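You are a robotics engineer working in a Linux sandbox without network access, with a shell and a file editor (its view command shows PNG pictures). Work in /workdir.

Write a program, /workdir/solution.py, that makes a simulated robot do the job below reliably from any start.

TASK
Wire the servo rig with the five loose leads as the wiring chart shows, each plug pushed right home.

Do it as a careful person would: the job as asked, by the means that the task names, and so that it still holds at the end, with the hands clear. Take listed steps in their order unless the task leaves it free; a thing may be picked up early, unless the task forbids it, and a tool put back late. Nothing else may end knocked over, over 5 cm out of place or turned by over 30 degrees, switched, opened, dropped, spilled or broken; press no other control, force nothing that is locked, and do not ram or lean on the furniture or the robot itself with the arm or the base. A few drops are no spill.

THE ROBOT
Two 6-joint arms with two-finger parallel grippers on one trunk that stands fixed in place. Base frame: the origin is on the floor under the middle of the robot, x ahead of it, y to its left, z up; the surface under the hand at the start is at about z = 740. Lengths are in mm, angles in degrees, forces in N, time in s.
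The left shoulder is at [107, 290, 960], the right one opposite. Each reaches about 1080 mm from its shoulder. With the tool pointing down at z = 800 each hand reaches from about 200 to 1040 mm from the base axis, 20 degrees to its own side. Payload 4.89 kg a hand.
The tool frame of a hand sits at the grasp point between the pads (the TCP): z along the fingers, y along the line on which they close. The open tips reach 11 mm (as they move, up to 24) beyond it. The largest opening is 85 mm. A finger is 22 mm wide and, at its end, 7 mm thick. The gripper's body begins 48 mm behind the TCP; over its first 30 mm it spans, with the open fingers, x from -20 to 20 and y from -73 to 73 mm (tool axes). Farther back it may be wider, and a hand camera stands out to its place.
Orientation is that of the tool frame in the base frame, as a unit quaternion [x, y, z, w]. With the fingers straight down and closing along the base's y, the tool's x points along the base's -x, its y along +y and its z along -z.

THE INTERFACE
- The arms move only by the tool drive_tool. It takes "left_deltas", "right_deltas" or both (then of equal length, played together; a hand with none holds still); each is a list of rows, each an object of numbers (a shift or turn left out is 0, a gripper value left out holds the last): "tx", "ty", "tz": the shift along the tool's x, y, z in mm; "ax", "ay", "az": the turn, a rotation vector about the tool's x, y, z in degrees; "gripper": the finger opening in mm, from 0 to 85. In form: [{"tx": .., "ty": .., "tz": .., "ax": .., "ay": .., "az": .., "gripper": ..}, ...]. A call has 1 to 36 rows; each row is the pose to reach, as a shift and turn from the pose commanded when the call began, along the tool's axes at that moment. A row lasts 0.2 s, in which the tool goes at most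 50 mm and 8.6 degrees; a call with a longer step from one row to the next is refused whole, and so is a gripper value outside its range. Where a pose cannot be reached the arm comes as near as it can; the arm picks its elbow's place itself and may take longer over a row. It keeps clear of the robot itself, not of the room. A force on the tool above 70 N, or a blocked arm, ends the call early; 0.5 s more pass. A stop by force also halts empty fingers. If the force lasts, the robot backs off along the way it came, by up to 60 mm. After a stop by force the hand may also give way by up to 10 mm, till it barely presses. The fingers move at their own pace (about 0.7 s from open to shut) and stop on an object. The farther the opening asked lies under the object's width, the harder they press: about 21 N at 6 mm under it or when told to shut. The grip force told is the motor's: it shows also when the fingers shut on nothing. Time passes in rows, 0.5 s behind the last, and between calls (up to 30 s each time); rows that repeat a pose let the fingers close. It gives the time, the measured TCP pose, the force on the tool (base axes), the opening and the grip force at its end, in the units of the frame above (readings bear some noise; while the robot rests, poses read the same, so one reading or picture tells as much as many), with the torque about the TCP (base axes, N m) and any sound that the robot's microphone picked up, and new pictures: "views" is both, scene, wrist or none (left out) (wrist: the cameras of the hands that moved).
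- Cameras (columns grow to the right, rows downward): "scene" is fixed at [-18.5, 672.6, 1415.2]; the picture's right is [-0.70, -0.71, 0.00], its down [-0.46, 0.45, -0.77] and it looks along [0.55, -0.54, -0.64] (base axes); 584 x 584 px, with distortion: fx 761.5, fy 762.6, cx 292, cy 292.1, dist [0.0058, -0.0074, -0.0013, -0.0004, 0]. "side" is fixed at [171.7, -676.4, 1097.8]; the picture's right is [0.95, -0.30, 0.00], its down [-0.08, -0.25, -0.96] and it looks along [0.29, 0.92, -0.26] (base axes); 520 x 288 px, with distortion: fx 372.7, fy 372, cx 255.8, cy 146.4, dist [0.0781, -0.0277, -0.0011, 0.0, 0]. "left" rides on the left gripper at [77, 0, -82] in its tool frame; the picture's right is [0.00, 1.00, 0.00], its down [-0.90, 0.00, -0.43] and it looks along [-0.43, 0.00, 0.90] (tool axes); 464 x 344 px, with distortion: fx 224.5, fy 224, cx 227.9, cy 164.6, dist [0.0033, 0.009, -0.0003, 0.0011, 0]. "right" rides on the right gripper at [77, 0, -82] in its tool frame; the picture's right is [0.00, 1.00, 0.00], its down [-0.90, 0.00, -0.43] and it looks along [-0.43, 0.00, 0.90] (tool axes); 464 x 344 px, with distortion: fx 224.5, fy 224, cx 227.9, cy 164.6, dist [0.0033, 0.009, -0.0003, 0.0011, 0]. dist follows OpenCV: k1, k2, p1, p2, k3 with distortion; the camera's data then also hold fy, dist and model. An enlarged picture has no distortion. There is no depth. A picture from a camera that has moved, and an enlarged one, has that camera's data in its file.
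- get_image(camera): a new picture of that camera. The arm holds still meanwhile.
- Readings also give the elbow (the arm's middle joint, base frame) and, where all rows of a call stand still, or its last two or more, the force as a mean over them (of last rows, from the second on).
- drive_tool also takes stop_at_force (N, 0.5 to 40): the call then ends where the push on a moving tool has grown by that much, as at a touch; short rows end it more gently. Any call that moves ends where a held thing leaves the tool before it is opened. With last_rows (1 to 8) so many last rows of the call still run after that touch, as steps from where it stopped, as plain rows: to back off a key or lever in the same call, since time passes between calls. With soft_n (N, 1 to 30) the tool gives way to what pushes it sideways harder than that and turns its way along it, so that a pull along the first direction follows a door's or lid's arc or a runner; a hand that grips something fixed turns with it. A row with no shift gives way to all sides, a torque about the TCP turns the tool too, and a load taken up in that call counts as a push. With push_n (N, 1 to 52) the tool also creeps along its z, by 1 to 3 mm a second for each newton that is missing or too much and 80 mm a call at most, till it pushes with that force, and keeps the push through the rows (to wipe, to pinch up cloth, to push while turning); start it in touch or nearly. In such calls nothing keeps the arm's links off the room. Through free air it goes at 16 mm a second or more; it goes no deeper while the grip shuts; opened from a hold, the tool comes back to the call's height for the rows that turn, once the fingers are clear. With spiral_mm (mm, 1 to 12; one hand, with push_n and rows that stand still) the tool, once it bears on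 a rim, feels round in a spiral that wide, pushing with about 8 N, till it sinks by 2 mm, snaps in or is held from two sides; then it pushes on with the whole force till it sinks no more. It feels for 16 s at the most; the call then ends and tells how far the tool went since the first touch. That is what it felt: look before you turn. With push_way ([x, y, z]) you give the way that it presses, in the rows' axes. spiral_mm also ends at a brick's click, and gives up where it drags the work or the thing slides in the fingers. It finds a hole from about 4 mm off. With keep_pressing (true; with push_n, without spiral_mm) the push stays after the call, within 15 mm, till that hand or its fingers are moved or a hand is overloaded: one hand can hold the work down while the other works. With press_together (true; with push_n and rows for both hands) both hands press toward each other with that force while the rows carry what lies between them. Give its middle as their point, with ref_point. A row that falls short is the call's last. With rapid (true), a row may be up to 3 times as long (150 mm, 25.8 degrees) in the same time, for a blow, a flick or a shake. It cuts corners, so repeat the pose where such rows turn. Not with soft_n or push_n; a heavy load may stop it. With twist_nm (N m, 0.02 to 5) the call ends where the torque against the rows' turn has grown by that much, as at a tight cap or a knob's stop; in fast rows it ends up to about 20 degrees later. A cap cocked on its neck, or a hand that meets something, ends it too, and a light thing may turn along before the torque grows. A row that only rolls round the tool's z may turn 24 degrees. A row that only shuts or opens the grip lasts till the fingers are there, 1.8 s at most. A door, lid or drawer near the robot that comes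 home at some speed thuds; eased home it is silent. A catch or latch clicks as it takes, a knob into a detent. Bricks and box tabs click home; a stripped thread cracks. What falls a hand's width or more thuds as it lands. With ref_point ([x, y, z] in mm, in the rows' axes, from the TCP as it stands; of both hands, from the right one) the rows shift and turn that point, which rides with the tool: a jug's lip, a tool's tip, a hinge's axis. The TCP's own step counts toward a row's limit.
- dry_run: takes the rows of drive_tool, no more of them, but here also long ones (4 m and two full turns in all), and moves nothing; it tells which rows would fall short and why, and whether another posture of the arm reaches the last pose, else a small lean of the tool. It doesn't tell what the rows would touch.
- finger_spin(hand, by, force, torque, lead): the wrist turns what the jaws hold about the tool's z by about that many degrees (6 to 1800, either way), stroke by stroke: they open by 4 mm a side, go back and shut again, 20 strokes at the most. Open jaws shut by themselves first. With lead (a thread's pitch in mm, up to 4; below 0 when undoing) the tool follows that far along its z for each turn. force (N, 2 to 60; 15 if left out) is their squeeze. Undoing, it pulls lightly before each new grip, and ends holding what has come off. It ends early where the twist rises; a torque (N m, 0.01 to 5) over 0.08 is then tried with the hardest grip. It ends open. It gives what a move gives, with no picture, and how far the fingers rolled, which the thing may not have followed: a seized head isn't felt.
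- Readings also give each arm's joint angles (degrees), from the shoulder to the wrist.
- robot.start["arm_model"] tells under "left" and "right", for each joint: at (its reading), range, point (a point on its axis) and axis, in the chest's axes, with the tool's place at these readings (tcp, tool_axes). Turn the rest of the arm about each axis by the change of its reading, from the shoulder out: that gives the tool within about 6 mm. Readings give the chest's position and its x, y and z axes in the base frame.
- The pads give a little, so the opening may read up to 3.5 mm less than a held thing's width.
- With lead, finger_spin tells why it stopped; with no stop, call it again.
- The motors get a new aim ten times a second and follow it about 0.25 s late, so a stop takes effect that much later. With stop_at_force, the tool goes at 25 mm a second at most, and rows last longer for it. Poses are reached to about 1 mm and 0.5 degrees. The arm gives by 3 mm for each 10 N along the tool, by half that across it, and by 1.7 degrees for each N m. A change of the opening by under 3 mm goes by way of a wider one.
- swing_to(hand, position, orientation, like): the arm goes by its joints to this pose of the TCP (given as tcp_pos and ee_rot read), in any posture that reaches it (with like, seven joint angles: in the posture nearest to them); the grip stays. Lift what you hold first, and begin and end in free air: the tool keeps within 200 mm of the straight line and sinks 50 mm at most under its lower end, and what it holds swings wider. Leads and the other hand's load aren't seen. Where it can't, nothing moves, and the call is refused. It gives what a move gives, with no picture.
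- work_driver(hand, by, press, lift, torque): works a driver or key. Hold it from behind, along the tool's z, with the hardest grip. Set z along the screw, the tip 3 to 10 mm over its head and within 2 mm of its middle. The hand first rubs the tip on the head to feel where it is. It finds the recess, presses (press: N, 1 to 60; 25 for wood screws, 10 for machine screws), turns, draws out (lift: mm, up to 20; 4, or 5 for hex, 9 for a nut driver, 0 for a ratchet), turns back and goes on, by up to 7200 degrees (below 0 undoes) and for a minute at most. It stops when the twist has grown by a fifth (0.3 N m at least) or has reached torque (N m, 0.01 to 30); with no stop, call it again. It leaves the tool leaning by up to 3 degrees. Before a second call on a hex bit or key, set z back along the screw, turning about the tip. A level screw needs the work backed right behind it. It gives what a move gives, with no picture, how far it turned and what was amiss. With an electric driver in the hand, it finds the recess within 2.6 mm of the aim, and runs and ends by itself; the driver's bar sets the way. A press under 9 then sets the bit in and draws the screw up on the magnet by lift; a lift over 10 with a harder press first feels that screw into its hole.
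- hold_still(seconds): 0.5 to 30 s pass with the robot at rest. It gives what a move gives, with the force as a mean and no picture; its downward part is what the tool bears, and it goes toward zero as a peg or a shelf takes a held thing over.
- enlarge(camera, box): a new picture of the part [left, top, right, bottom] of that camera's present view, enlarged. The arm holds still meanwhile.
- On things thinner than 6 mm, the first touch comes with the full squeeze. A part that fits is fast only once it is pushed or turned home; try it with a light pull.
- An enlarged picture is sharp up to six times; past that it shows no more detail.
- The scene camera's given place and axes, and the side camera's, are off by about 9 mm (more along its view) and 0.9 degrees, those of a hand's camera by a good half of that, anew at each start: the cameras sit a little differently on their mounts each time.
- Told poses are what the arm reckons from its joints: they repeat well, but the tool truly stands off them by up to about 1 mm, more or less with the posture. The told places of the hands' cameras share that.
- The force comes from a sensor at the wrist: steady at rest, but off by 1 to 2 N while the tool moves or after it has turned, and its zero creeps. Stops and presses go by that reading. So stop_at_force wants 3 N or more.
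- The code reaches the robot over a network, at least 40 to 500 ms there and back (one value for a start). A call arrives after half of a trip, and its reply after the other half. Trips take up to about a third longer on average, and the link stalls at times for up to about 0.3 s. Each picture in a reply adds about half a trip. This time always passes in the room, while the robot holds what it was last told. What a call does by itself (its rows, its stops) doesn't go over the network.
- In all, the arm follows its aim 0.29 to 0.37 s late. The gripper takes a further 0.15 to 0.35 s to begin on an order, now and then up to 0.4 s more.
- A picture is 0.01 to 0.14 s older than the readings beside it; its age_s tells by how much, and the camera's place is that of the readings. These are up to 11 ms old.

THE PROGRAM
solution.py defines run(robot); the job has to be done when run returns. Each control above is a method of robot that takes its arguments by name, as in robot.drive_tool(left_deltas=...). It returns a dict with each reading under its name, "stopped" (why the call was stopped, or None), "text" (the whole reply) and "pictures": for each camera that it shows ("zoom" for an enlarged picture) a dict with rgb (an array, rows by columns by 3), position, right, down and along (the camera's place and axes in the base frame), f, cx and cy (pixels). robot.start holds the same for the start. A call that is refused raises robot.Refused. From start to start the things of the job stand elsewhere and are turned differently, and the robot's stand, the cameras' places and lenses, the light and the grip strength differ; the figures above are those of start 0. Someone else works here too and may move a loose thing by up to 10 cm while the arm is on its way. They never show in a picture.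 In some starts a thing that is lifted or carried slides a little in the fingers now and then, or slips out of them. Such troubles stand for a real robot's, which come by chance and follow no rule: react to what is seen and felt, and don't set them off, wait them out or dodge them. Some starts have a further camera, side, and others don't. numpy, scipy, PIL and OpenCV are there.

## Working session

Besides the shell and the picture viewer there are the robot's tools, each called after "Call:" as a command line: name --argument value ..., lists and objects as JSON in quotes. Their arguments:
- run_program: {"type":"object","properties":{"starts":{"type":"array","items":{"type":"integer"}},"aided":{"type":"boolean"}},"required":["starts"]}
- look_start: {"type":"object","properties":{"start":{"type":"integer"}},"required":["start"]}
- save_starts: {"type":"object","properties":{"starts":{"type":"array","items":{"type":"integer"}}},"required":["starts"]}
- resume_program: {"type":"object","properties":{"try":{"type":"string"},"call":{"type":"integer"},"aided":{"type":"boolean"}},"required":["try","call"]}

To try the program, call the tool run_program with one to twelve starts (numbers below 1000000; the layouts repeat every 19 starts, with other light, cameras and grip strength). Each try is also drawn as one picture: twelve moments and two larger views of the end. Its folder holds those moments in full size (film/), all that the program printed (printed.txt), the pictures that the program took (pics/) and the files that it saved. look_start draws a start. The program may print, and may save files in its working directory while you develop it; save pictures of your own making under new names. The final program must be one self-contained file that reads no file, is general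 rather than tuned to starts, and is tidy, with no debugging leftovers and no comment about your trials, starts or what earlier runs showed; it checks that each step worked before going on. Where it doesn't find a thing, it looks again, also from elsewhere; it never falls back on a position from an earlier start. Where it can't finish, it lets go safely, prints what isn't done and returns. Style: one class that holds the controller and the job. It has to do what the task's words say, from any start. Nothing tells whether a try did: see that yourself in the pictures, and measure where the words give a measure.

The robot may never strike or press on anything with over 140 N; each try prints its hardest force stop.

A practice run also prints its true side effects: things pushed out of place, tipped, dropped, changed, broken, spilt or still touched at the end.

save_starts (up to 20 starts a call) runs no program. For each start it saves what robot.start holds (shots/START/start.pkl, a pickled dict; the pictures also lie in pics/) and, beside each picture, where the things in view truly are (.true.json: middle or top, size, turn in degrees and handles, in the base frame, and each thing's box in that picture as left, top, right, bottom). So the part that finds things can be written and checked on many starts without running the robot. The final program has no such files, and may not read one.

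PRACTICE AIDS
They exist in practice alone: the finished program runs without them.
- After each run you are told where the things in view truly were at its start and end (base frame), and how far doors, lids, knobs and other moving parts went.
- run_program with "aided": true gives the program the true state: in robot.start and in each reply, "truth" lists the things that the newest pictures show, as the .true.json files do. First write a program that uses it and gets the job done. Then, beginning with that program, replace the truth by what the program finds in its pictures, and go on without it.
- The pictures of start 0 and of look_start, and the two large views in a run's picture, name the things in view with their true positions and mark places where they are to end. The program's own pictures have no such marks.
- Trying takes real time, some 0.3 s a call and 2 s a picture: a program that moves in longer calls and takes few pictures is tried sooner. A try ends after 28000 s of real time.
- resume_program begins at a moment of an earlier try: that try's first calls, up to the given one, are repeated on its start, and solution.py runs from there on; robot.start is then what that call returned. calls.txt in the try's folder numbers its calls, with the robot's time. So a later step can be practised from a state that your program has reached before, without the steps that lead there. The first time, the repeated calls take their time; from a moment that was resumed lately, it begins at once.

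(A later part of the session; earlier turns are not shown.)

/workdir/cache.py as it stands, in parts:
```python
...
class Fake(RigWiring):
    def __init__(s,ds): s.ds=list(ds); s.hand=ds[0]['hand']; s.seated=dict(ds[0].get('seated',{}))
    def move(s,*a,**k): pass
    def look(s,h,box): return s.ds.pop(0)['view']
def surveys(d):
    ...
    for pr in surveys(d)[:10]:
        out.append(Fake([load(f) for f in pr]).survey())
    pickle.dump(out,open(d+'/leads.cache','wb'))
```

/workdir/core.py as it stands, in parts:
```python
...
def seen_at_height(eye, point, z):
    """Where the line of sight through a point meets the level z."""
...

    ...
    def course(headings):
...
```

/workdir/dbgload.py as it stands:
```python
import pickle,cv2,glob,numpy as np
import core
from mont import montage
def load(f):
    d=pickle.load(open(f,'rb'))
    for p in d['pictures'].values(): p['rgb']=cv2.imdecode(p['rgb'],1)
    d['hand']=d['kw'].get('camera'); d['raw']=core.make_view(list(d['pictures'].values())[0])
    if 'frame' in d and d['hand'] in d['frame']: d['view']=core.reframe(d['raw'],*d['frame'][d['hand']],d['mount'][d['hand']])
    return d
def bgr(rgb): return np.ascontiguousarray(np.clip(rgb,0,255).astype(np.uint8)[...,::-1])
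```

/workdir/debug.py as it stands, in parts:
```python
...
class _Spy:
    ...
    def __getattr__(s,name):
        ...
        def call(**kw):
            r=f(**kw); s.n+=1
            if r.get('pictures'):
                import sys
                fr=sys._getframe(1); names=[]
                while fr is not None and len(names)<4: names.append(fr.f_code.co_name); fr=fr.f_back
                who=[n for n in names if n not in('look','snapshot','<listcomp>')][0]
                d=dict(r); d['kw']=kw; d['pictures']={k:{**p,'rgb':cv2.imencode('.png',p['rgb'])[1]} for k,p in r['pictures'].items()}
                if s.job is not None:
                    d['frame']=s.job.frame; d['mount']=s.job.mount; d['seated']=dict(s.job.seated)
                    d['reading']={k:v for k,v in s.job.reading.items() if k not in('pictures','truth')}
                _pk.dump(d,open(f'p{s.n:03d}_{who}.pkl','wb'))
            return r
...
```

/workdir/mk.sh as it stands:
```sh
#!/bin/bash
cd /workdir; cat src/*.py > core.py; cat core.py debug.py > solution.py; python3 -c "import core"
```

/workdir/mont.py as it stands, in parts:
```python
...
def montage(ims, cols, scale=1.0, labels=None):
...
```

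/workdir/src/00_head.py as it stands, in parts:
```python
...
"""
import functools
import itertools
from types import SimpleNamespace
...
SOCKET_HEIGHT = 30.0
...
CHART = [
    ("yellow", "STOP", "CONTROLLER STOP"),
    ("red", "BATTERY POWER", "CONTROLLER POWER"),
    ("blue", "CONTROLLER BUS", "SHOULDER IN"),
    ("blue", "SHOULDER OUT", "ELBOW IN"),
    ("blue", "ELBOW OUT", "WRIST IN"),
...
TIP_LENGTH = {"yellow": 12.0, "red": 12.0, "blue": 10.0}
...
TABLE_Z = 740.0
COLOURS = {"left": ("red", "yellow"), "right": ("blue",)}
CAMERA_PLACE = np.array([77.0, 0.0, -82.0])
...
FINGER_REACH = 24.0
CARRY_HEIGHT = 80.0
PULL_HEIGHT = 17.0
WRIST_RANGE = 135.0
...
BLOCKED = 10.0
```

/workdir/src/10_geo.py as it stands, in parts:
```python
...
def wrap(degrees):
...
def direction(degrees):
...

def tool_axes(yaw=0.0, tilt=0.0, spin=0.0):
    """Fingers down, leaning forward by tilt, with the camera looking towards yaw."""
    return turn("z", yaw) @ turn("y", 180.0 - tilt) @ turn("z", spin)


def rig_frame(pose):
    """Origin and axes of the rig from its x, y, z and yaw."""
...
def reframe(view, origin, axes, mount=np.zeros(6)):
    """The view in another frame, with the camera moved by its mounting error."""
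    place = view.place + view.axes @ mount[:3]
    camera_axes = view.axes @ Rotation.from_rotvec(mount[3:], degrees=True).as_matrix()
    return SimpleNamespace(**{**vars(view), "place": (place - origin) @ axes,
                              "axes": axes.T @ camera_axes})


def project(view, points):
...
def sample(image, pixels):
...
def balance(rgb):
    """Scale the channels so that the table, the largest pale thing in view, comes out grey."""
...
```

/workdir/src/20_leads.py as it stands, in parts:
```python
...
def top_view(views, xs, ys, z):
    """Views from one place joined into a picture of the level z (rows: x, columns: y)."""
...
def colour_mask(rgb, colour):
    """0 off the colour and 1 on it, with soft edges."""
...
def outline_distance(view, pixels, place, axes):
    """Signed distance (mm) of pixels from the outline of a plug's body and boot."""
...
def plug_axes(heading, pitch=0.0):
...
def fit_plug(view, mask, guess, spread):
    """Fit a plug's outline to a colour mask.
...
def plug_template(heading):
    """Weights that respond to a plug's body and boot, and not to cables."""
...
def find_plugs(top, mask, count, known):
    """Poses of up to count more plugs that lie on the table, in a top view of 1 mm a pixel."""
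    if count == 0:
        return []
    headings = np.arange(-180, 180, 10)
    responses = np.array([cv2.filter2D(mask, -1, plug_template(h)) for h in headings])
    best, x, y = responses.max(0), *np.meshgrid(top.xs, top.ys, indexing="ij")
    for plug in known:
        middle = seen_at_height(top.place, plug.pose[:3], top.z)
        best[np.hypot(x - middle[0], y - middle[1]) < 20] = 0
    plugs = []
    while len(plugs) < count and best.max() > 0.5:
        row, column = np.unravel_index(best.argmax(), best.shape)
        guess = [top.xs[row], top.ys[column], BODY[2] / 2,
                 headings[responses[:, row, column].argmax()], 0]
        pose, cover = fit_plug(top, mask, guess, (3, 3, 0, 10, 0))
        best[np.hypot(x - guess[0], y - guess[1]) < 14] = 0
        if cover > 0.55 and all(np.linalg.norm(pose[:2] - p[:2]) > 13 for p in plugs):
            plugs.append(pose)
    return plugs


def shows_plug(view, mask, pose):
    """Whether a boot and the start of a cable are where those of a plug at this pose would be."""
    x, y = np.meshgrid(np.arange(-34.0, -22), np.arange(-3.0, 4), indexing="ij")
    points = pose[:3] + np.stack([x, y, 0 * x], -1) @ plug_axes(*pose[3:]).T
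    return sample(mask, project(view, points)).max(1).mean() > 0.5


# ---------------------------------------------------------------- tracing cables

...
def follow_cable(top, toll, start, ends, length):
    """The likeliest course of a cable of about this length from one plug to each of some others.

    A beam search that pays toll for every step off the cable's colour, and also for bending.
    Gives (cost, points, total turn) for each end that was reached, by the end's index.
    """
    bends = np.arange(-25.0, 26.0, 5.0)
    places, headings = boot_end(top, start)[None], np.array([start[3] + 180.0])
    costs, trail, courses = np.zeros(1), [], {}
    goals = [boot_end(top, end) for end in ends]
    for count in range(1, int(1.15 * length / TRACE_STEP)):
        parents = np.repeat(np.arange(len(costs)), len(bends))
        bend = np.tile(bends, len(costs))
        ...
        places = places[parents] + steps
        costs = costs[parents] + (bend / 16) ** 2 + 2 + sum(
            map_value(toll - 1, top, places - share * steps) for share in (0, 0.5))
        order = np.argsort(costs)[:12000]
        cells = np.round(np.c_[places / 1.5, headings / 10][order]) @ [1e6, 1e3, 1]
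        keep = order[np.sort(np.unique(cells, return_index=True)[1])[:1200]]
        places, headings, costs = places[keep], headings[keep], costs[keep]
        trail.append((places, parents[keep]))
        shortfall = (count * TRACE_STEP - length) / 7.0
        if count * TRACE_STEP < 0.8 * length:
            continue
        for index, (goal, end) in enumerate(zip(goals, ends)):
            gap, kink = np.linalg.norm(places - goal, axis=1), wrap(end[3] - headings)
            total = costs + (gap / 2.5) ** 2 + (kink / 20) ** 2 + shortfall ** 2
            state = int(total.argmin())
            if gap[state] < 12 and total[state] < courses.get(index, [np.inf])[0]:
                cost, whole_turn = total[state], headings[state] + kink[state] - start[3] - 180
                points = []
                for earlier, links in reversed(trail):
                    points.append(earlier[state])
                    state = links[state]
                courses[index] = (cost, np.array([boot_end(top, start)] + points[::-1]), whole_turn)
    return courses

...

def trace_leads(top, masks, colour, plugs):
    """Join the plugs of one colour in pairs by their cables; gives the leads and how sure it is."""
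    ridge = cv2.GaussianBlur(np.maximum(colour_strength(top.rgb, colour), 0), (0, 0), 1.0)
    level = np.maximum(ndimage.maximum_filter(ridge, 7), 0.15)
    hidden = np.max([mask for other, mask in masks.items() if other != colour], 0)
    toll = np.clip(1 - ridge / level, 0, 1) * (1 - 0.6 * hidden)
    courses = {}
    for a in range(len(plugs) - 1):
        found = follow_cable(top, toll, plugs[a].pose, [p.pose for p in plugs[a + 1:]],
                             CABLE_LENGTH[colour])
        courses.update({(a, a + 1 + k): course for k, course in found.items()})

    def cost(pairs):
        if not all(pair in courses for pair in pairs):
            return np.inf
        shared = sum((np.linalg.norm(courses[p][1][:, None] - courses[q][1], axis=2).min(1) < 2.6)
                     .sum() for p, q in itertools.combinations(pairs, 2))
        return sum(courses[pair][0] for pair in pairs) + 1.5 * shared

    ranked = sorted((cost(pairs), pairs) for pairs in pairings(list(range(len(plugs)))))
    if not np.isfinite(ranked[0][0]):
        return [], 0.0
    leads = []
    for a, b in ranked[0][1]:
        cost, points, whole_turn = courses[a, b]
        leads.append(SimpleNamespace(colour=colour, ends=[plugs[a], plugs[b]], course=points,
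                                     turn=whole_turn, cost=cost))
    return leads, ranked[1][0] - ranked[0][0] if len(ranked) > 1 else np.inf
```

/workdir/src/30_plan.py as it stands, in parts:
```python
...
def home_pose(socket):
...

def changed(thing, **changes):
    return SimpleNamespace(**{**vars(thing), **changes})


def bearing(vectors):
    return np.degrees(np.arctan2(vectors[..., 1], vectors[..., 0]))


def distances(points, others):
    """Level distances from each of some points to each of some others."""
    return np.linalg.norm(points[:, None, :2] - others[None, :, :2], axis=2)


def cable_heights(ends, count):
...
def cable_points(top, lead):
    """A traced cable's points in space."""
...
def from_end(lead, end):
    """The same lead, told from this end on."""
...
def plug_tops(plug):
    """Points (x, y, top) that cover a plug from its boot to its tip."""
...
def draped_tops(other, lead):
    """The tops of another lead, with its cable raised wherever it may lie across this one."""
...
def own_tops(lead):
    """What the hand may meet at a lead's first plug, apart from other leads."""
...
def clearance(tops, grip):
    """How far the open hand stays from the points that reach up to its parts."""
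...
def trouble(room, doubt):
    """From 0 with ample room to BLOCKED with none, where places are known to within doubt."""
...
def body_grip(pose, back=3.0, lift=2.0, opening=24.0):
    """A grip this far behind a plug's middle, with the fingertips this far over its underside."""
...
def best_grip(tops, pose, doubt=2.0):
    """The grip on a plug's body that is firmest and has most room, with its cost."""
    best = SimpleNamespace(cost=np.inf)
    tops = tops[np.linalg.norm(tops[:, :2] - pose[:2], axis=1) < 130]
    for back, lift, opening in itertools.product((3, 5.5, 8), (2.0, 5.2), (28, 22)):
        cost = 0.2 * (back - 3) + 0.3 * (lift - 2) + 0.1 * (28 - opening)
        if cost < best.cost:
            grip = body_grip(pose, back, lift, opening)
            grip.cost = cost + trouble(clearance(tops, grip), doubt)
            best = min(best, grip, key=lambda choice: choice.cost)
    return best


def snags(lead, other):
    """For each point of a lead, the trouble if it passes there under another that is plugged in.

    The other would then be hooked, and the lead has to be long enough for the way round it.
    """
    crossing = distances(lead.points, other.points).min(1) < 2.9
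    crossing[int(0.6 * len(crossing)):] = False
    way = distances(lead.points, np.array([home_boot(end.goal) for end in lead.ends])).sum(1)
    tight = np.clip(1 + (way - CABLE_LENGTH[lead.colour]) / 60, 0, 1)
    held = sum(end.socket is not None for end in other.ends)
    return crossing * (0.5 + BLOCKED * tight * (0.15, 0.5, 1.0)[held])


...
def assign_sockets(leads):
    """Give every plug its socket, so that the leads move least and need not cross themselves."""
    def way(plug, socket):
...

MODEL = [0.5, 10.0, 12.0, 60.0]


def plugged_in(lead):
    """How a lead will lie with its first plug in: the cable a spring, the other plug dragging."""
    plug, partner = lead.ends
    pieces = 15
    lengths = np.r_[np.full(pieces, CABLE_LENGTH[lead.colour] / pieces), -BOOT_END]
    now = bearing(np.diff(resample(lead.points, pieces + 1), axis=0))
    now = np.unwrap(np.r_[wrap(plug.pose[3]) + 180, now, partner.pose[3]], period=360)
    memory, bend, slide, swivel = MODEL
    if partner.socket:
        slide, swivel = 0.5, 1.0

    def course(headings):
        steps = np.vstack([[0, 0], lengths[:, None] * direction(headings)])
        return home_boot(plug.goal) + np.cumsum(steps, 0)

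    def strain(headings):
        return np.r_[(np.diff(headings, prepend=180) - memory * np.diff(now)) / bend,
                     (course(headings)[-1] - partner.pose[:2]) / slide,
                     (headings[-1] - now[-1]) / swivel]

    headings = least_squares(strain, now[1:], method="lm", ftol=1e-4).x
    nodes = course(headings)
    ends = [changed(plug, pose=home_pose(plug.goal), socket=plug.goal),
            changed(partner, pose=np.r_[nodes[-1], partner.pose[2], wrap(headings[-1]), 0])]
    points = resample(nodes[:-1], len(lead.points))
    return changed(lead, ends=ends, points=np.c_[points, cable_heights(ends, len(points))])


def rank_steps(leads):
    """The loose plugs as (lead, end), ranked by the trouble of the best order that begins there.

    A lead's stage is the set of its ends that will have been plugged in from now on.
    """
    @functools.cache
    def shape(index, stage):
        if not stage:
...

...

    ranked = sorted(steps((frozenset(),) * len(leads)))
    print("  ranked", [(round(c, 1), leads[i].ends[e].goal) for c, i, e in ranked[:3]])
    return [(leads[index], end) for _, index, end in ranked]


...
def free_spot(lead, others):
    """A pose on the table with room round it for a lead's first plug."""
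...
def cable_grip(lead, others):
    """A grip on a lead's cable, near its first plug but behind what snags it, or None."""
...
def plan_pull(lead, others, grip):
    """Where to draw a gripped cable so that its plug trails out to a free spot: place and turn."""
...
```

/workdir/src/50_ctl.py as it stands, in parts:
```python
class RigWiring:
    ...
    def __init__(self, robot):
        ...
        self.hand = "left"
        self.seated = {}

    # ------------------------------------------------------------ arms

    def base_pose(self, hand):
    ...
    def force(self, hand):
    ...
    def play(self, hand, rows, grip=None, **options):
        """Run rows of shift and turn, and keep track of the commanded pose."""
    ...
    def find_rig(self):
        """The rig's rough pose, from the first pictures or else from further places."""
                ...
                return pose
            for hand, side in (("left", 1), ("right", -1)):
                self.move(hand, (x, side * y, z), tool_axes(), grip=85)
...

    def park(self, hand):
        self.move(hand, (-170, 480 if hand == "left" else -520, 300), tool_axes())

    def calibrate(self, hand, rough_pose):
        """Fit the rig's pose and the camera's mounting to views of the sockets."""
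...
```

```bash
cd /workdir; python3 - <<'E'
p='/workdir/src/30_plan.py'; s=open(p).read()
s=s.replace('''MODEL = [0.5, 10.0, 12.0, 60.0]


''','')
s=s.replace('''    memory, bend, slide, swivel = MODEL
    if partner.socket:
        slide, swivel = 0.5, 1.0
''','''    slide, swivel = (0.5, 1.0) if partner.socket else (20.0, 45.0)
''')
s=s.replace("(np.diff(headings, prepend=180) - memory * np.diff(now)) / bend","(np.diff(headings, prepend=180) - np.diff(now)) / 10")
s=s.replace('''def changed(thing, **changes):
    return SimpleNamespace(**{**vars(thing), **changes})


''','')
s=s.replace('''def bearing(vectors):
    return np.degrees(np.arctan2(vectors[..., 1], vectors[..., 0]))


''','')
s=s.replace('''            grip.cost = cost + trouble(clearance(tops, grip), doubt)
''','''            grip.room = clearance(tops, grip)
            grip.cost = cost + trouble(grip.room, doubt)
''')
s=s.replace('''    """The loose plugs as (lead, end), ranked by the trouble of the best order that begins there.
''','''    """The loose plugs as (cost, lead's index, end), by the best order of work that begins there.
''')
s=s.replace('''    ranked = sorted(steps((frozenset(),) * len(leads)))
    print("  ranked", [(round(c, 1), leads[i].ends[e].goal) for c, i, e in ranked[:3]])
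    return [(leads[index], end) for _, index, end in ranked]
''','''    return list(steps((frozenset(),) * len(leads)))
''')
open(p,'w').write(s)

p='/workdir/src/10_geo.py'; s=open(p).read()
s=s.replace('''def tool_axes(''','''def bearing(vectors):
    return np.degrees(np.arctan2(vectors[..., 1], vectors[..., 0]))


def changed(thing, **changes):
    return SimpleNamespace(**{**vars(thing), **changes})


def tool_axes(''',1)
s=s.replace('''    return SimpleNamespace(**{**vars(view), "place": (place - origin) @ axes,
                              "axes": axes.T @ camera_axes})''','''    return changed(view, place=(place - origin) @ axes, axes=axes.T @ camera_axes)''')
open(p,'w').write(s)

p='/workdir/src/20_leads.py'; s=open(p).read()
a=s.index('def shows_plug'); b=s.index('# ---------------------------------------------------------------- tracing')
s=s[:a]+'''def shortfall(view, mask, home):
    """How far a plug's rear stands out beyond that of a plug at home; infinite if there is none."""
    row = int(project(view, home[:3] - [5, 0, 0])[1])
    pose, cover = fit_plug(changed(view, rgb=view.rgb[:row]), mask, home, (3, 1, 0, 0, 0))
    return home[0] - pose[0] if cover > 0.5 and abs(pose[1] - home[1]) < 4 else np.inf


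'''+s[b:]
s=s.replace("shortfall = (count","excess = (count").replace("+ shortfall ** 2","+ excess ** 2")
open(p,'w').write(s)
p='/workdir/src/50_ctl.py'; s=open(p).read()
s=s.replace('''        self.seated = {}
''','''        self.seated = {}
        self.sitting_out = set()
        self.tries = collections.Counter()
''')
open(p,'w').write(s)
p='/workdir/src/00_head.py'; s=open(p).read()
s=s.replace("import functools\n","import collections\nimport functools\n")
s=s.replace('''PULL_HEIGHT''','''HOVER_BOX = (150, 85, 306, 205)
GRIP_BOX = (178, 160, 278, 270)
PULL_HEIGHT''',1)
open(p,'w').write(s)
E
cat > src/60_job.py <<'E'

    # ------------------------------------------------------------ surveying

    def use(self, hand):
        """Bring a hand into play and put the other one out of its way."""
        if self.hand != hand:
            self.park(self.hand)
            self.hand = hand

    def survey_from(self, outlook):
        """The five leads as one outlook shows them, or None."""
        self.move(self.hand, outlook, tool_axes(), rest=1)
        views = [self.look(self.hand, box) for box in ((0, 14, 248, 200), (216, 14, 464, 200))]
        top = top_view(views, np.arange(-400.0, 30), np.arange(-520.0, 520), 4.0)
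        masks = {colour: colour_mask(top.rgb, colour) * (top.xs[:, None] < -2)
                 for colour in TIP_LENGTH}
        leads = []
        for colour, mask in masks.items():
            count = 2 * sum(row[0] == colour for row in CHART)
            plugs = [SimpleNamespace(colour=colour, pose=home_pose(socket), socket=socket)
                     for socket in self.seated if self.seated[socket] == colour]
            print("  out", colour, [round(shortfall(top, mask, p.pose), 1) for p in plugs]) if 0 else 0
            plugs = [plug for plug in plugs if shortfall(top, mask, plug.pose) < 6]
            plugs += [SimpleNamespace(colour=colour, pose=pose, socket=None)
                      for pose in find_plugs(top, mask, count - len(plugs), plugs)]
            found, margin = trace_leads(top, masks, colour, plugs) if len(plugs) == count else ([], 0)
            if not found:
                print("survey:", colour, len(plugs), "plugs, no leads")
                return None
            if margin < 15 or max(lead.cost for lead in found) > 60:
                print("survey:", colour, "margin", round(margin), [round(l.cost) for l in found])
            leads += found
        for lead in leads:
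            lead.points = cable_points(top, lead)
        assign_sockets(leads)
        return leads

    def survey(self):
        """The five leads as they lie now, sought from one outlook after another, or None."""
        for outlook in ((-213, 0, 398), (-190, 130, 420), (-190, -130, 420), (-260, 0, 450)):
            leads = self.survey_from(outlook)
            if leads:
                self.seated = {plug.socket: plug.colour for lead in leads for plug in lead.ends
                               if plug.socket}
                self.sitting_out &= set(self.seated)
                return leads
        return None

    def check_socket(self, socket, colour):
        """Look closely at a socket and note whether its plug is home, sits out or is gone."""
        home = home_pose(socket)
        self.move(self.hand, home[:3] + [-3, 0, 88], tool_axes(), step=25)
        view = self.look(self.hand, HOVER_BOX)
        out = shortfall(view, colour_mask(balance(view.rgb), colour), home)
        print("  check", socket, round(out, 1))
        self.seated.pop(socket, None)
        self.sitting_out.discard(socket)
        if out < 6:
            self.seated[socket] = colour
            if out > 1.6:
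                self.sitting_out.add(socket)

    # ------------------------------------------------------------ handling a plug

    def settle(self, place, axes, **options):
        """Go to a pose and take out what the joints' friction leaves of the way."""
        if not self.move(self.hand, place, axes, rest=1, **options):
            return False
        miss = place - self.pose(self.hand)[0]
        if np.linalg.norm(miss) > 0.5:
            self.move(self.hand, place + miss, axes, rest=1)
        return True

    def hover(self, grip):
        """Open the fingers over a grip; gives the view of what lies below them."""
        self.move(self.hand, grip.place + 95 * UP, tool_axes(grip.heading), grip.opening, rest=1)
        view = self.look(self.hand, HOVER_BOX)
        return changed(view, rgb=balance(view.rgb))

    def reach_down(self, grip):
        """Lower the open fingers to a grip; tells whether nothing was in their way."""
        place, axes = grip.place + FINGER_REACH * UP, tool_axes(grip.heading)
        if not self.settle(place + 22 * UP, axes):
            return False
        self.move(self.hand, place, axes, step=4, rest=1, stop_at_force=8)
        print("  down", np.round(self.pose(self.hand)[0] - place, 1), np.round(self.force(self.hand), 1))
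        return self.pose(self.hand)[0][2] < place[2] + 2.5

    def pick(self, plug, grip):
        """Grip a plug; gives where its middle is from the TCP, ahead and up, or None."""
        view = self.hover(grip)
        pose, cover = fit_plug(view, colour_mask(view.rgb, plug.colour), plug.pose, (3, 3, 0, 8, 0))
        print("  hover", np.round(pose - plug.pose, 1), round(cover, 2))
        if cover < 0.6 or np.linalg.norm(pose[:2] - plug.pose[:2]) > 7:
            return None
        if not self.reach_down(body_grip(pose, grip.back, grip.lift, grip.opening)):
            return None
        width = self.grip(self.hand, 0)
        print("  width", width)
        if not 13 < width < 17.5:
            return None
        offset = pose[:3] - self.pose(self.hand)[0]
        return np.array([offset[:2] @ direction(pose[3]), 0, offset[2]])

    def seen_in_hand(self, plug, held):
        """How far ahead of the TCP the held plug's middle appears."""
        place, tool = self.pose(self.hand)
        view = reframe(self.look(self.hand, GRIP_BOX), place, tool @ tool_axes().T)
        pose, cover = fit_plug(view, colour_mask(view.rgb, plug.colour), np.r_[held, 0, 0],
                               (3, 1, 0, 2, 0))
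        return pose[0] if cover > 0.5 else np.nan

    def carry(self, place, heading):
        """Lift the held plug clear of the others and bring the TCP over a place."""
        start, tool = self.pose(self.hand)
        return (self.move(self.hand, (*start[:2], max(start[2], 45)), tool, step=10)
                and self.move(self.hand, (min(start[0], -40), start[1], CARRY_HEIGHT), tool, step=20)
                and self.move(self.hand, (*place[:2], CARRY_HEIGHT), tool_axes(heading), step=25))

    def holding(self):
        return self.reading[self.hand + "_width"] > 10

    def insert(self, plug, held):
        """Push the held plug into its socket from just before it; tells whether it went home."""
        hand, axes, tip = self.hand, tool_axes(), TIP_LENGTH[plug.colour]
        home = home_pose(plug.goal)[:3] - held
        origin, frame = self.frame[hand]
        line = (self.aim[hand][0] - origin) @ frame
        self.heard = ""

        def push_to(depth, step):
            self.move(hand, (home[0] + depth, *line[1:]), axes, step=step, rest=1)
            print("  push", depth, np.round(self.pose(hand)[0] - home, 1),
                  np.round(self.force(hand), 1), self.heard)
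            return home[0] - self.pose(hand)[0][0]

        if push_to(7 - tip, 4) > tip - 2.5:
            self.play(hand, [np.zeros(6)] * 3, push_n=16, spiral_mm=5, push_way=[-1, 0, 0])
            self.aim[hand], line = self.base_pose(hand), self.pose(hand)[0]
            print("  spiral", np.round(line - home, 1), self.heard)
            if home[0] - line[0] > tip - 4:
                return False
        short = push_to(6.5, 3)
        self.move(hand, self.pose(hand)[0] - [0.5, 0, 0], axes, rest=1)
        return short < (2.0 if "snap" in self.heard else 0.5)

    def lay_down(self, lead, others, held):
        """Take the held plug away from the sockets and lower it on a free spot."""
        place, axes = self.pose(self.hand)
        if place[0] > -42 and place[2] > SOCKET_HEIGHT + 10:
            self.move(self.hand, (-48, *place[1:]), axes, step=4)
        pose = free_spot(lead, others)
        print("  lay down at", np.round(pose))
        place = pose[:3] - plug_axes(pose[3]) @ held
        if self.holding() and self.carry(place, pose[3]):
            self.move(self.hand, place + 18 * UP, step=15)
            self.move(self.hand, place + UP, step=4, stop_at_force=6)

    def let_go(self):
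        """Open the fingers a little and go straight up."""
        if self.reading[self.hand + "_width"] < 20:
            self.grip(self.hand, 24 if self.holding() else 14)
        place, axes = self.pose(self.hand)
        self.move(self.hand, (*place[:2], max(place[2], 118)), axes, step=20)

    # ------------------------------------------------------------ the steps

    def plug_in(self, lead, others, grip):
        """Take a lead's first plug to its socket. If it slides or sticks, it is laid down again."""
        plug = lead.ends[0]
        held = self.pick(plug, grip)
        if held is None:
            return self.let_go()
        at_first = self.seen_in_hand(plug, held)
        before = home_pose(plug.goal)[:3] - held - [TIP_LENGTH[plug.colour] + 12, 0, 0]
        ready = self.carry(before, 0) and self.settle(before, tool_axes(), step=12)
        slide = self.seen_in_hand(plug, held) - at_first if ready else np.nan
        print("  slide", round(slide, 1), self.reading["stopped"] or "")
        if -1.3 < slide < 2.2 and self.insert(plug, held):
            self.let_go()
            return self.check_socket(plug.goal, plug.colour)
        if self.holding():
            self.lay_down(lead, others, held)
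        return self.let_go()

    def unplug(self, lead, others):
        """Take a lead's first plug out of its socket and lay it down."""
        plug = lead.ends[0]
        held = self.pick(plug, body_grip(plug.pose, back=4.0))
        if held is not None:
            del self.seated[plug.socket]
            self.lay_down(lead, others, held)
        self.let_go()

    def draw_out(self, lead, others, grip):
        """Draw a lead's first plug by its cable from where it can't be gripped or lifted."""
        place, rotation = plan_pull(lead, others, grip)
        print("  pull", grip.index, np.round(grip.place), round(grip.heading), "to", np.round(place), round(rotation))
        view = self.hover(grip)
        nearby = lead.points[grip.index - 2:grip.index + 3]
        sideways = np.arange(-6, 6.1, 0.5)[:, None] * np.r_[direction(grip.heading + 90), 0]
        seen = sample(colour_mask(view.rgb, lead.colour), project(view, nearby + sideways[:, None]))
        weight = seen.mean(1) ** 2
        if weight.max() > 0.3:
            grip = changed(grip, place=grip.place + weight @ sideways / weight.sum() + 0.5 * UP)
            if self.reach_down(grip):
                width = self.grip(self.hand, 0)
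                print("  width", width)
                start, axes = self.pose(self.hand)
                level = FINGER_REACH + PULL_HEIGHT
                first = start[:2] + 0.25 * (place - start[:2])
                last = tool_axes(grip.heading + rotation)
                if (width < 8 and self.move(self.hand, (*first, level), axes, step=6)
                        and self.move(self.hand, (*place, level), last, step=8)):
                    self.move(self.hand, (*place, FINGER_REACH + 4), last, step=4, stop_at_force=6)
                    self.look(self.hand)
        self.let_go()

    def take_step(self, leads):
        """Do the most pressing thing for the leads as they lie; tells whether there was any."""
        def work_on(index, end):
            lead = from_end(leads[index], end)
            return lead, leads[:index] + leads[index + 1:], lead.ends[0]

        def begin(action, lead, *arguments):
            self.use(HANDS[lead.colour])
            self.tries[lead.ends[0].goal] += 1
            print(round(self.reading["clock"]), action.__name__, lead.ends[0].goal, np.round(lead.ends[0].pose))
            action(lead, *arguments)
            return True

        for index, end in itertools.product(range(len(leads)), (0, 1)):
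            lead, others, plug = work_on(index, end)
            if plug.socket and (plug.socket != plug.goal or plug.socket in self.sitting_out):
                return begin(self.unplug, lead, others)
        steps = [(cost + max(0, self.tries[leads[index].ends[end].goal] - 1), index, end)
                 for cost, index, end in rank_steps(leads)]
        print("  ranked", [(round(c, 1), leads[i].ends[e].goal) for c, i, e in sorted(steps)[:3]])
        for _, index, end in sorted(steps):
            lead, others, plug = work_on(index, end)
            tops = np.vstack([own_tops(lead)] + [draped_tops(other, lead) for other in others])
            grip = best_grip(tops, plug.pose)
            snag = max(snags(lead, other).max() for other in others)
            free = grip.room > -1 and abs(wrap(plug.pose[3])) < WRIST_RANGE and snag < 0.6 * BLOCKED
            print("  grip", plug.goal, grip.back, grip.lift, grip.opening, "room", round(grip.room, 1), "snag", round(snag, 1))
            pull = None if free and self.tries[plug.goal] % 4 != 3 else cable_grip(lead, others)
            if pull:
                return begin(self.draw_out, lead, others, pull)
            if free:
                return begin(self.plug_in, lead, others, grip)
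        return False

    def run(self):
        rough_pose = self.find_rig()
        for hand in self.frame:
            self.frame[hand] = rig_frame(rough_pose)
        for hand in ("right", "left"):
            self.use(hand)
            print("calibrated", hand, self.calibrate(hand, rough_pose))
        for _ in range(20):
            leads = self.survey()
            if leads is None:
                break
            if not self.take_step(leads):
                break
        print("seated", len(self.seated), self.sitting_out)
E
python3 - <<'E'
p='/workdir/src/00_head.py'; s=open(p).read()
s=s.replace('''COLOURS = {"left": ("red", "yellow"), "right": ("blue",)}''','''UP = np.array([0.0, 0.0, 1.0])
SIDES = {"left": 1, "right": -1}
HANDS = {"yellow": "left", "red": "left", "blue": "right"}''')
open(p,'w').write(s)
p='/workdir/src/50_ctl.py'; s=open(p).read()
s=s.replace("COLOURS","SIDES").replace('(("left", 1), ("right", -1))','SIDES.items()')
open(p,'w').write(s)
E
sed -i 's/_{who}.pkl/_{who.replace("survey_from","survey")}.pkl/' debug.py; sed -i "s/f'p{s.n:03d}_{who.replace(\"survey_from\",\"survey\")}.pkl'/'p%03d_%s.pkl'%(s.n,who.replace('survey_from','survey'))/" debug.py
./mk.sh
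cat > t6.py <<'E'
"""replay planning on saved surveys: t6.py run 'range' """
from cache import *
import time,core
np.set_printoptions(suppress=True,precision=1)
class F2(Fake):
    def __init__(s,ds):
        Fake.__init__(s,ds); s.sitting_out=set(); s.tries=collections.Counter(); s.reading={'clock':0}
    def use(s,h): pass
    def plug_in(s,*a): pass
    def unplug(s,l,o): print('  spot',free_spot(l,o))
    def draw_out(s,l,o,g): print('  pull',g.index,g.place,g.heading,plan_pull(l,o,g))
d=sys.argv[1]; prs=surveys(d)
for k in eval(sys.argv[2]):
    j=F2([load(f) for f in prs[k]]); t=time.time(); L=j.survey_from(None); t1=time.time()
    print(k,'seated',len(j.seated),sum(e.socket is not None for l in L or [] for e in l.ends))
    if L: j.take_step(L)
    print('  time',round(t1-t,1),round(time.time()-t1,1))
E
(python3 t6.py runs/008_start1 "[0,9,10,11,13]" > /tmp/a.txt 2>&1 & python3 t6.py runs/008_start3 "[0,3,8,9,10]" > /tmp/b.txt 2>&1; wait); cat /tmp/a.txt /tmp/b.txt
```

```text
0 seated 0 0
  ranked [(np.float64(11.8), 'CONTROLLER STOP'), (np.float64(12.1), 'WRIST IN'), (np.float64(12.2), 'CONTROLLER BUS')]
  grip CONTROLLER STOP 3 2.0 28 room 30.3 snag 0.0
0 plug_in CONTROLLER STOP [-91.  86.   7. -10.   0.]
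  time 7.3 0.8
9 seated 8 8
  ranked [(np.float64(14.7), 'STOP'), (np.float64(19.7), 'CONTROLLER STOP')]
  grip STOP 3 2.0 22 room 6.0 snag 0.5
0 plug_in STOP [-71. 194.   7. -10.   0.]
  time 4.8 0.1
10 seated 9 9
  ranked [(np.float64(12.2), 'CONTROLLER STOP')]
  grip CONTROLLER STOP 3 2.0 28 room -12.3 snag 0.6
0 draw_out CONTROLLER STOP [-41.  36.   7. -41.   0.]
  pull 6 [-77.4  67.    0. ] -45.55589467509459 (array([-215.2,  148.3]), np.float64(12.728127102112808))
  time 5.1 0.5
survey: yellow 2 plugs, no leads
11 seated 9 0
  time 1.9 0.0
13 seated 8 8
  ranked [(np.float64(22.3), 'CONTROLLER STOP'), (np.float64(41.3), 'CONTROLLER BUS')]
  grip CONTROLLER STOP 3 2.0 28 room -16.6 snag 0.5
0 draw_out CONTROLLER STOP [-18.  11.   7. -56.   0.]
  pull 7 [-45.4  57.8   0. ] -58.58956071158059 (array([-186.3,   91.9]), np.float64(32.89165889625258))
  time 6.4 0.5
0 seated 0 0
  ranked [(np.float64(22.1), 'ELBOW IN'), (np.float64(22.1), 'CONTROLLER STOP'), (np.float64(22.9), 'CONTROLLER POWER')]
  grip ELBOW IN 3 2.0 28 room 19.8 snag 0.0
0 plug_in ELBOW IN [-168. -166.    7.    5.    0.]
  time 8.0 0.7
survey: blue margin 10 [25, 18, 15]
3 seated 3 3
  ranked [(np.float64(32.2), 'CONTROLLER POWER'), (np.float64(32.6), 'BATTERY POWER'), (np.float64(32.9), 'SHOULDER OUT')]
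  grip CONTROLLER POWER 3 2.0 28 room 23.5 snag 0.0
0 plug_in CONTROLLER POWER [-51. 243.   7. -20.   0.]
  time 7.4 0.4
8 seated 8 8
  ranked [(np.float64(6.1), 'CONTROLLER STOP'), (np.float64(16.9), 'STOP')]
  grip CONTROLLER STOP 8 5.2 28 room 3.0 snag 0.0
0 plug_in CONTROLLER STOP [-106.   52.    7.   -8.    0.]
  time 4.8 0.1
9 seated 9 9
  ranked [(np.float64(10.6), 'CONTROLLER STOP')]
  grip CONTROLLER STOP 3 2.0 22 room -0.5 snag 1.9
0 plug_in CONTROLLER STOP [-71.  19.   7. -70.   0.]
  time 4.8 0.0
survey: blue 6 plugs, no leads
10 seated 10 0
  time 4.7 0.0
```

```bash
cd /workdir; cat > t7.py <<'E'
"""show tracing on one survey: t7.py run k [colour]"""
from cache import *
import core
np.set_printoptions(suppress=True,precision=1)
ims=[]
for arg in sys.argv[1:]:
    d,k=arg.split(':'); ds=[load(f) for f in surveys(d)[int(k)]]
    top=top_view([x['view'] for x in ds],np.arange(-400.,30),np.arange(-520.,520),4.0)
    masks={c:colour_mask(top.rgb,c)*(top.xs[:,None]<-2) for c in TIP_LENGTH}
    S=1.5; im=cv2.resize(bgr(top.rgb),None,fx=S,fy=S,interpolation=cv2.INTER_CUBIC)
    for c,m in masks.items():
        P=[SimpleNamespace(colour=c,pose=home_pose(s),socket=s) for s,cc in ds[0]['seated'].items() if cc==c]
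        print(c,'out',[round(shortfall(top,m,p.pose),1) for p in P])
        P=[p for p in P if shortfall(top,m,p.pose)<6]
        n=6 if c=='blue' else 2
        P+=[SimpleNamespace(colour=c,pose=p,socket=None) for p in find_plugs(top,m,n-len(P),P)]
        for p in P:
            a=project(top,p.pose[:3])*S; b=project(top,p.pose[:3]+np.r_[20*direction(p.pose[3]),0])*S; cv2.line(im,tuple(a.astype(int)),tuple(b.astype(int)),(0,255,0),1)
        leads,mg=trace_leads(top,masks,c,P) if len(P)==n else ([],0)
        print(c,len(P),'margin',round(mg,1),[(round(l.cost,1),4*len(l.course)-4,round(l.turn)) for l in leads])
        for l,col in zip(leads,[(255,255,255),(0,255,255),(255,0,255)]):
            cv2.polylines(im,[((l.course[:,::-1]-[top.ys[0],top.xs[0]])*S).round().astype(np.int32)],False,col,1)
    ims.append(im[::-1,::-1][:int(360*S)])
cv2.imwrite('v/a.png',montage(ims,1))
E
python3 t7.py runs/008_start1:11 runs/008_start3:10 runs/008_start3:3
```

```text
yellow out [np.float64(0.9)]
yellow 2 margin 0.0 []
red out [np.float64(0.9), np.float64(1.1)]
red 2 margin inf [(np.float64(27.9), 316, -180)]
blue out [np.float64(0.7), inf, np.float64(0.6), np.float64(0.8), np.float64(1.3), np.float64(1.1)]
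blue 6 margin inf [(np.float64(14.9), 304, -171), (np.float64(23.2), 296, -180), (np.float64(23.8), 320, -180)]
yellow out [np.float64(3.1), np.float64(3.9)]
yellow 2 margin inf [(np.float64(41.0), 388, 180)]
red out [np.float64(1.8), np.float64(1.0)]
red 2 margin inf [(np.float64(36.3), 316, -180)]
blue out [np.float64(2.1), np.float64(2.3), np.float64(5.9), np.float64(2.4), inf, inf]
blue 6 margin 0.0 []
yellow out []
yellow 2 margin inf [(np.float64(13.1), 364, -180)]
red out []
red 2 margin inf [(np.float64(13.2), 300, -180)]
blue out [np.float64(1.3), np.float64(1.1), np.float64(4.7)]
blue 6 margin 10.0 [(np.float64(24.9), 320, 180), (np.float64(17.9), 308, -109), (np.float64(15.4), 304, 180)]
```

View /workdir/v/a.png

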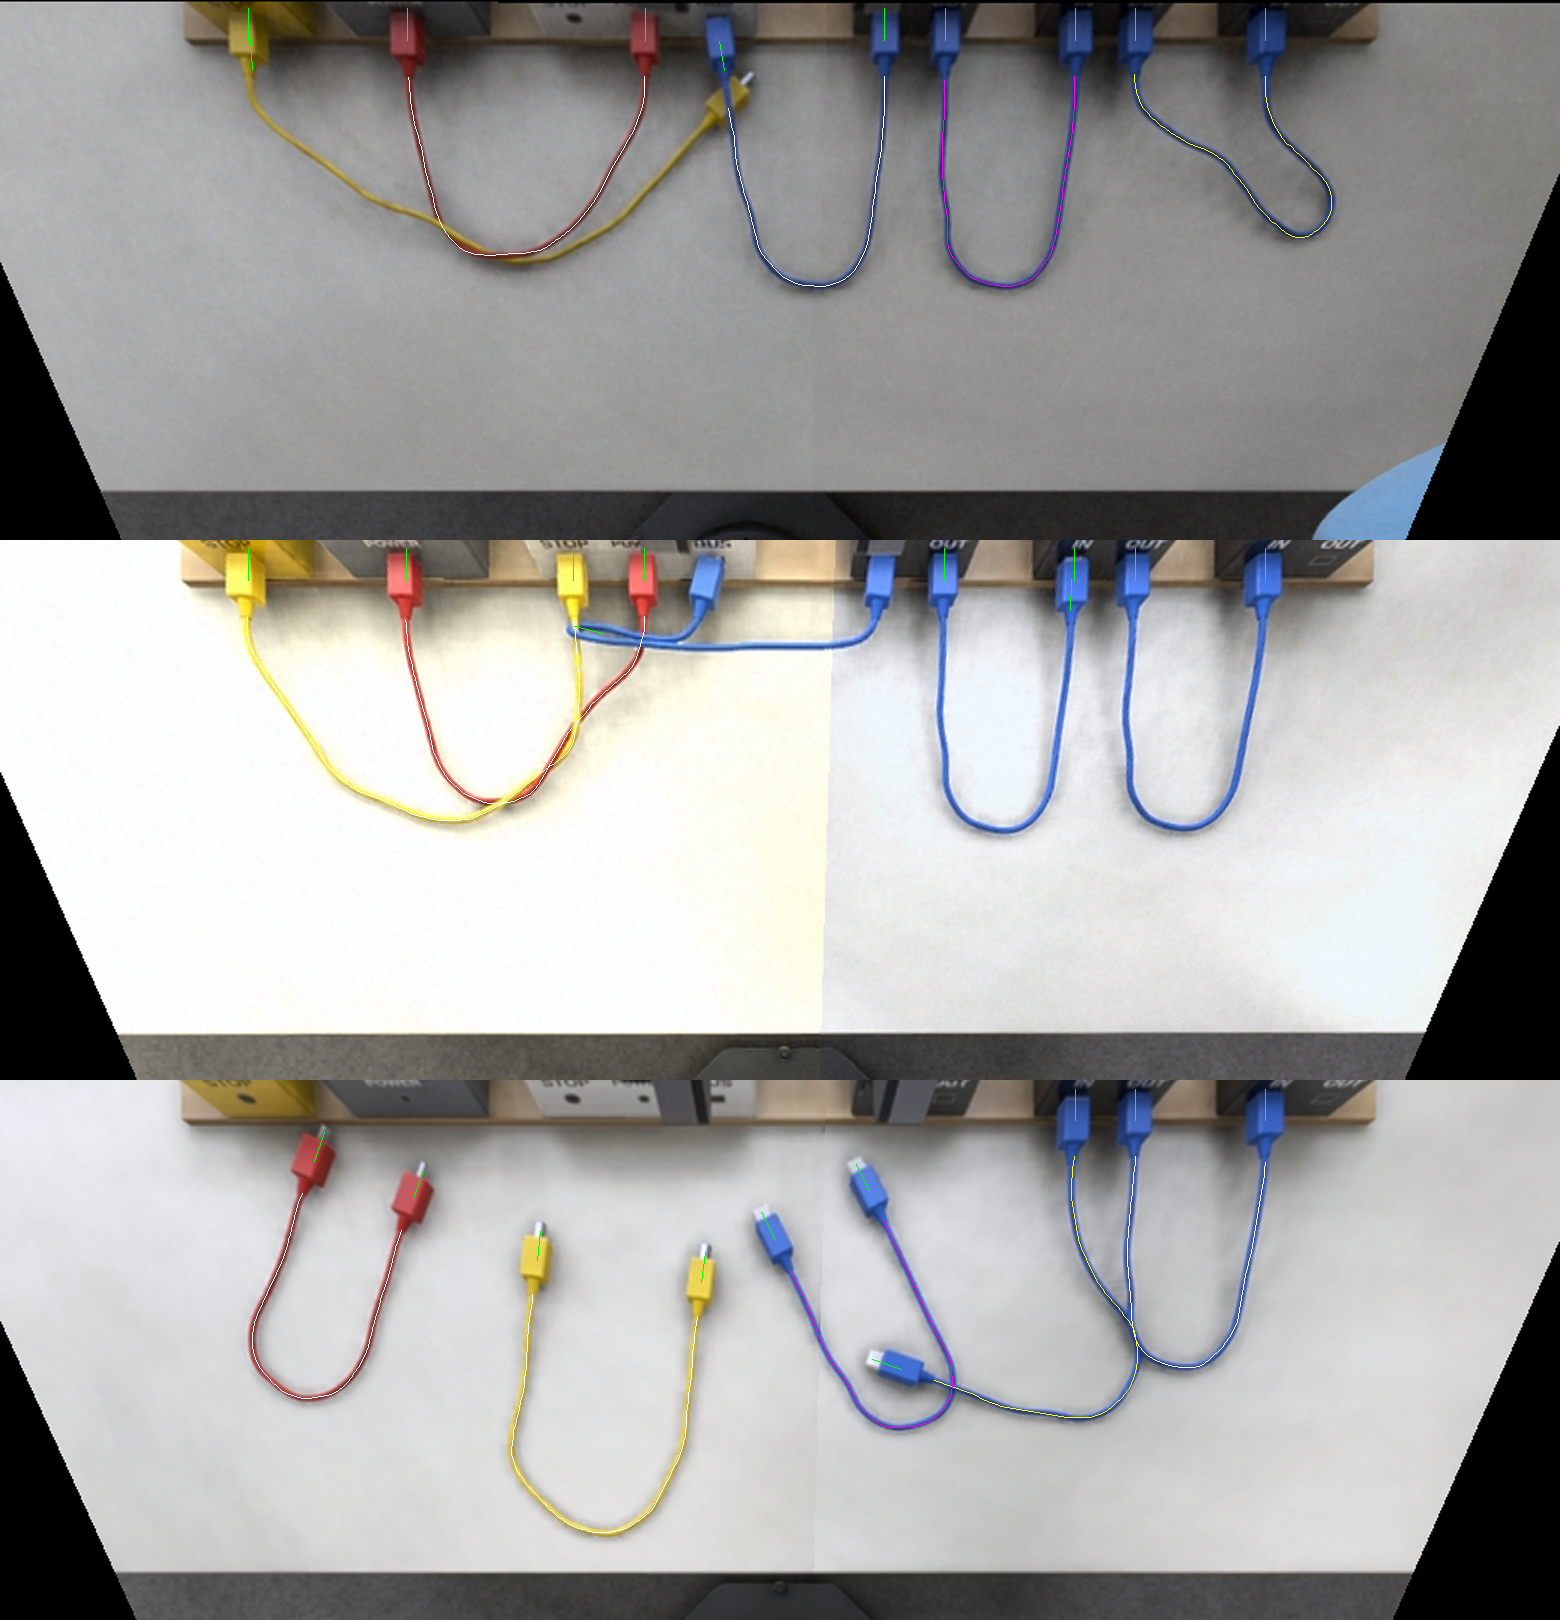

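```bash
cd /workdir; python3 - <<'E'
p='/workdir/src/20_leads.py'; s=open(p).read()
s=s.replace('''    headings = np.arange(-180, 180, 10)
    responses = np.array([cv2.filter2D(mask, -1, plug_template(h)) for h in headings])
    best, x, y = responses.max(0), *np.meshgrid(top.xs, top.ys, indexing="ij")
    for plug in known:
        middle = seen_at_height(top.place, plug.pose[:3], top.z)
        best[np.hypot(x - middle[0], y - middle[1]) < 20] = 0
''','''    mask, (rows, columns) = mask.copy(), np.nonzero(mask)
    for plug in known:
        outside = outline_distance(top, np.c_[columns, rows], plug.pose[:3], plug_axes(0))
        mask[rows[outside < 3], columns[outside < 3]] = 0
    headings = np.arange(-180, 180, 10)
    responses = np.array([cv2.filter2D(mask, -1, plug_template(h)) for h in headings])
    best, x, y = responses.max(0), *np.meshgrid(top.xs, top.ys, indexing="ij")
''')
s=s.replace("best.max() > 0.5:","best.max() > 0.4:")
s=s.replace('''    """How far a plug's rear stands out beyond that of a plug at home; infinite if there is none."""''','''    """How far a plug's rear is from that of a plug at home; infinite if there is none."""''')
s=s.replace('''mask, home, (3, 1, 0, 0, 0))
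    return home[0] - pose[0] if cover > 0.5 and abs(pose[1] - home[1]) < 4 else np.inf''','''mask, home, (3, 3, 0, 0, 0))
    return max(home[0] - pose[0], 0.6 * abs(pose[1] - home[1])) if cover > 0.5 else np.inf''')
s=s.replace("if gap[state] < 12 and total[state] < courses","if total[state] < courses")
s=s.replace("for each end that was reached, by the end's index","by the end's index")
s=s.replace('''def trace_leads(top, masks, colour, plugs):
    """Join the plugs of one colour in pairs by their cables; gives the leads and how sure it is."""''','''def trace_leads(top, masks, colour, plugs, earlier):
    """Join the plugs of one colour in pairs by their cables; gives the leads and how sure it is.

    Pairs that lie as one of the earlier leads lay are favoured.
    """''')
s=s.replace('''    def cost(pairs):
        if not all(pair in courses for pair in pairs):
            return np.inf
''','''    def novelty(pair):
        moves = [sum(np.linalg.norm(plugs[k].pose[:2] - end.pose[:2]) for k, end in zip(pair, ends))
                 for lead in earlier for ends in (lead.ends, lead.ends[::-1])]
        return min(moves + [120]) / 10

    def cost(pairs):
''')
s=s.replace("return sum(courses[pair][0] for pair in pairs) + 1.5 * shared","return sum(courses[pair][0] + novelty(pair) for pair in pairs) + 1.5 * shared")
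s=s.replace('''    if not np.isfinite(ranked[0][0]):
        return [], 0.0
''','')
open(p,'w').write(s)

p='/workdir/src/30_plan.py'; s=open(p).read()
s=s.replace('''    crossing = distances(lead.points, other.points).min(1) < 2.9
''','''    crossing = distances(lead.points, other.points).min(1) < 2.9
    crossing[0] |= distances(plug_tops(lead.ends[0]), other.points).min() < 2.9
''')
open(p,'w').write(s)

p='/workdir/src/50_ctl.py'; s=open(p).read()
s=s.replace('''        self.seated = {}
''','''        self.leads = []
        self.seated = {}
''')
s=s.replace('(-170, 480 if hand == "left" else -520, 300)','(-170, 550 * SIDES[hand], 300)')
open(p,'w').write(s)

p='/workdir/src/60_job.py'; s=open(p).read()
a=s.index('    def survey_from'); b=s.index('    # ------------------------------------------------------------ handling')
s=s[:a]+'''    def survey_from(self, outlook):
        """The five leads as one outlook shows them, or None, and how sure that is."""
        self.move(self.hand, outlook, tool_axes(), rest=1)
        views = [self.look(self.hand, box) for box in ((0, 14, 248, 200), (216, 14, 464, 200))]
        top = top_view(views, np.arange(-400.0, 30), np.arange(-520.0, 520), 4.0)
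        masks = {colour: colour_mask(top.rgb, colour) * (top.xs[:, None] < -2) for colour in HANDS}
        for socket, colour in list(self.seated.items()):
            if shortfall(top, masks[colour], home_pose(socket)) > 4.5:
                self.check_socket(socket, colour)
        leads, sureness = [], np.inf
        for colour, mask in masks.items():
            count = 2 * sum(row[0] == colour for row in CHART)
            plugs = [SimpleNamespace(colour=colour, pose=home_pose(socket), socket=socket)
                     for socket in self.seated if self.seated[socket] == colour]
            plugs += [SimpleNamespace(colour=colour, pose=pose, socket=None)
                      for pose in find_plugs(top, mask, count - len(plugs), plugs)]
            if len(plugs) < count:
                print("survey:", colour, len(plugs), "plugs")
                return None, -np.inf
            earlier = [lead for lead in self.leads if lead.colour == colour]
            found, margin = trace_leads(top, masks, colour, plugs, earlier)
            sureness = min(sureness, margin, *(80 - lead.cost for lead in found))
            if sureness < 15:
                print("survey:", colour, "margin", round(min(margin, 999)), [round(l.cost) for l in found])
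            leads += found
        for lead in leads:
            lead.points = cable_points(top, lead)
        assign_sockets(leads)
        return leads, sureness

    def survey(self):
        """Find the five leads, from more outlooks if need be; tells whether they were found."""
        best, best_sureness = None, -np.inf
        for outlook in ((-213, 0, 398), (-190, 130, 420), (-190, -130, 420), (-260, 0, 450)):
            leads, sureness = self.survey_from(outlook)
            if sureness > best_sureness:
                best, best_sureness = leads, sureness
            if sureness > 12:
                break
        self.leads = best or self.leads
        return best is not None

    def check_socket(self, socket, colour):
        """Look closely at a socket and note whether its plug is home, sits out or is gone."""
        home = home_pose(socket)
        self.use(HANDS[colour])
        self.move(self.hand, home[:3] + [-3, 0, 88], tool_axes(), step=30)
        view = self.look(self.hand, HOVER_BOX)
        out = shortfall(view, colour_mask(balance(view.rgb), colour), home)
        print("  check", socket, round(out, 1))
        self.seated.pop(socket, None)
        self.sitting_out.discard(socket)
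        if out < 6:
            self.seated[socket] = colour
            if out > 1.6:
                self.sitting_out.add(socket)

'''+s[b:]
s=s.replace('''            self.let_go()
            return self.check_socket''','''            self.let_go()
            plug.pose = home_pose(plug.goal)
            return self.check_socket''')
s=s.replace('''            del self.seated[plug.socket]
''','''            del self.seated[plug.socket]
            self.sitting_out.discard(plug.socket)
''')
s=s.replace('''            leads = self.survey()
            if leads is None:
                break
            if not self.take_step(leads):
                break
''','''            if not (self.survey() and self.take_step(self.leads)):
                break
''')
open(p,'w').write(s)
p='/workdir/cache.py'; s=open(p).read()
s=s.replace("s.seated=dict(ds[0].get('seated',{}))","s.seated=dict(ds[0].get('seated',{})); s.leads=[]").replace(".survey())",".survey_from(None)[0])").replace("    def move(","    def check_socket(s,k,c): print('  would check',k)\n    def move(")
open(p,'w').write(s)
E
sed -i 's/L=j.survey_from(None);/L,su=j.survey_from(None);/' t6.py; sed -i 's/trace_leads(top,masks,c,P) if/trace_leads(top,masks,c,P,[]) if/' t7.py
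./mk.sh; (python3 t6.py runs/008_start1 "[11]" > /tmp/a.txt 2>&1 & python3 t6.py runs/008_start3 "[9,10]" > /tmp/b.txt 2>&1; wait); cat /tmp/a.txt /tmp/b.txt
```

```text
  would check CONTROLLER BUS
11 seated 9 9
  ranked [(np.float64(23.3), 'CONTROLLER STOP')]
  grip CONTROLLER STOP 3 2.0 28 room -12.5 snag 10.5
0 draw_out CONTROLLER STOP [-40.  34.   7. -45.   0.]
  pull 4 [-69.5  61.2   0. ] -44.39074095027714 (array([-208.9,  139.7]), np.float64(12.339604297438996))
  time 4.7 0.5
  would check ELBOW IN
9 seated 9 9
  ranked [(np.float64(21.1), 'CONTROLLER STOP')]
  grip CONTROLLER STOP 3 2.0 22 room -0.5 snag 10.5
0 draw_out CONTROLLER STOP [-71.  19.   7. -70.   0.]
  pull 5 [-87.5  63.    0. ] -66.49362612962851 (array([-216.1,  158.1]), np.float64(22.727540685164797))
  time 3.9 0.5
  would check ELBOW IN
  would check CONTROLLER BUS
survey: blue margin 999 [25, 27, 1620]
10 seated 10 10
  ranked []
  time 2.7 0.0
```

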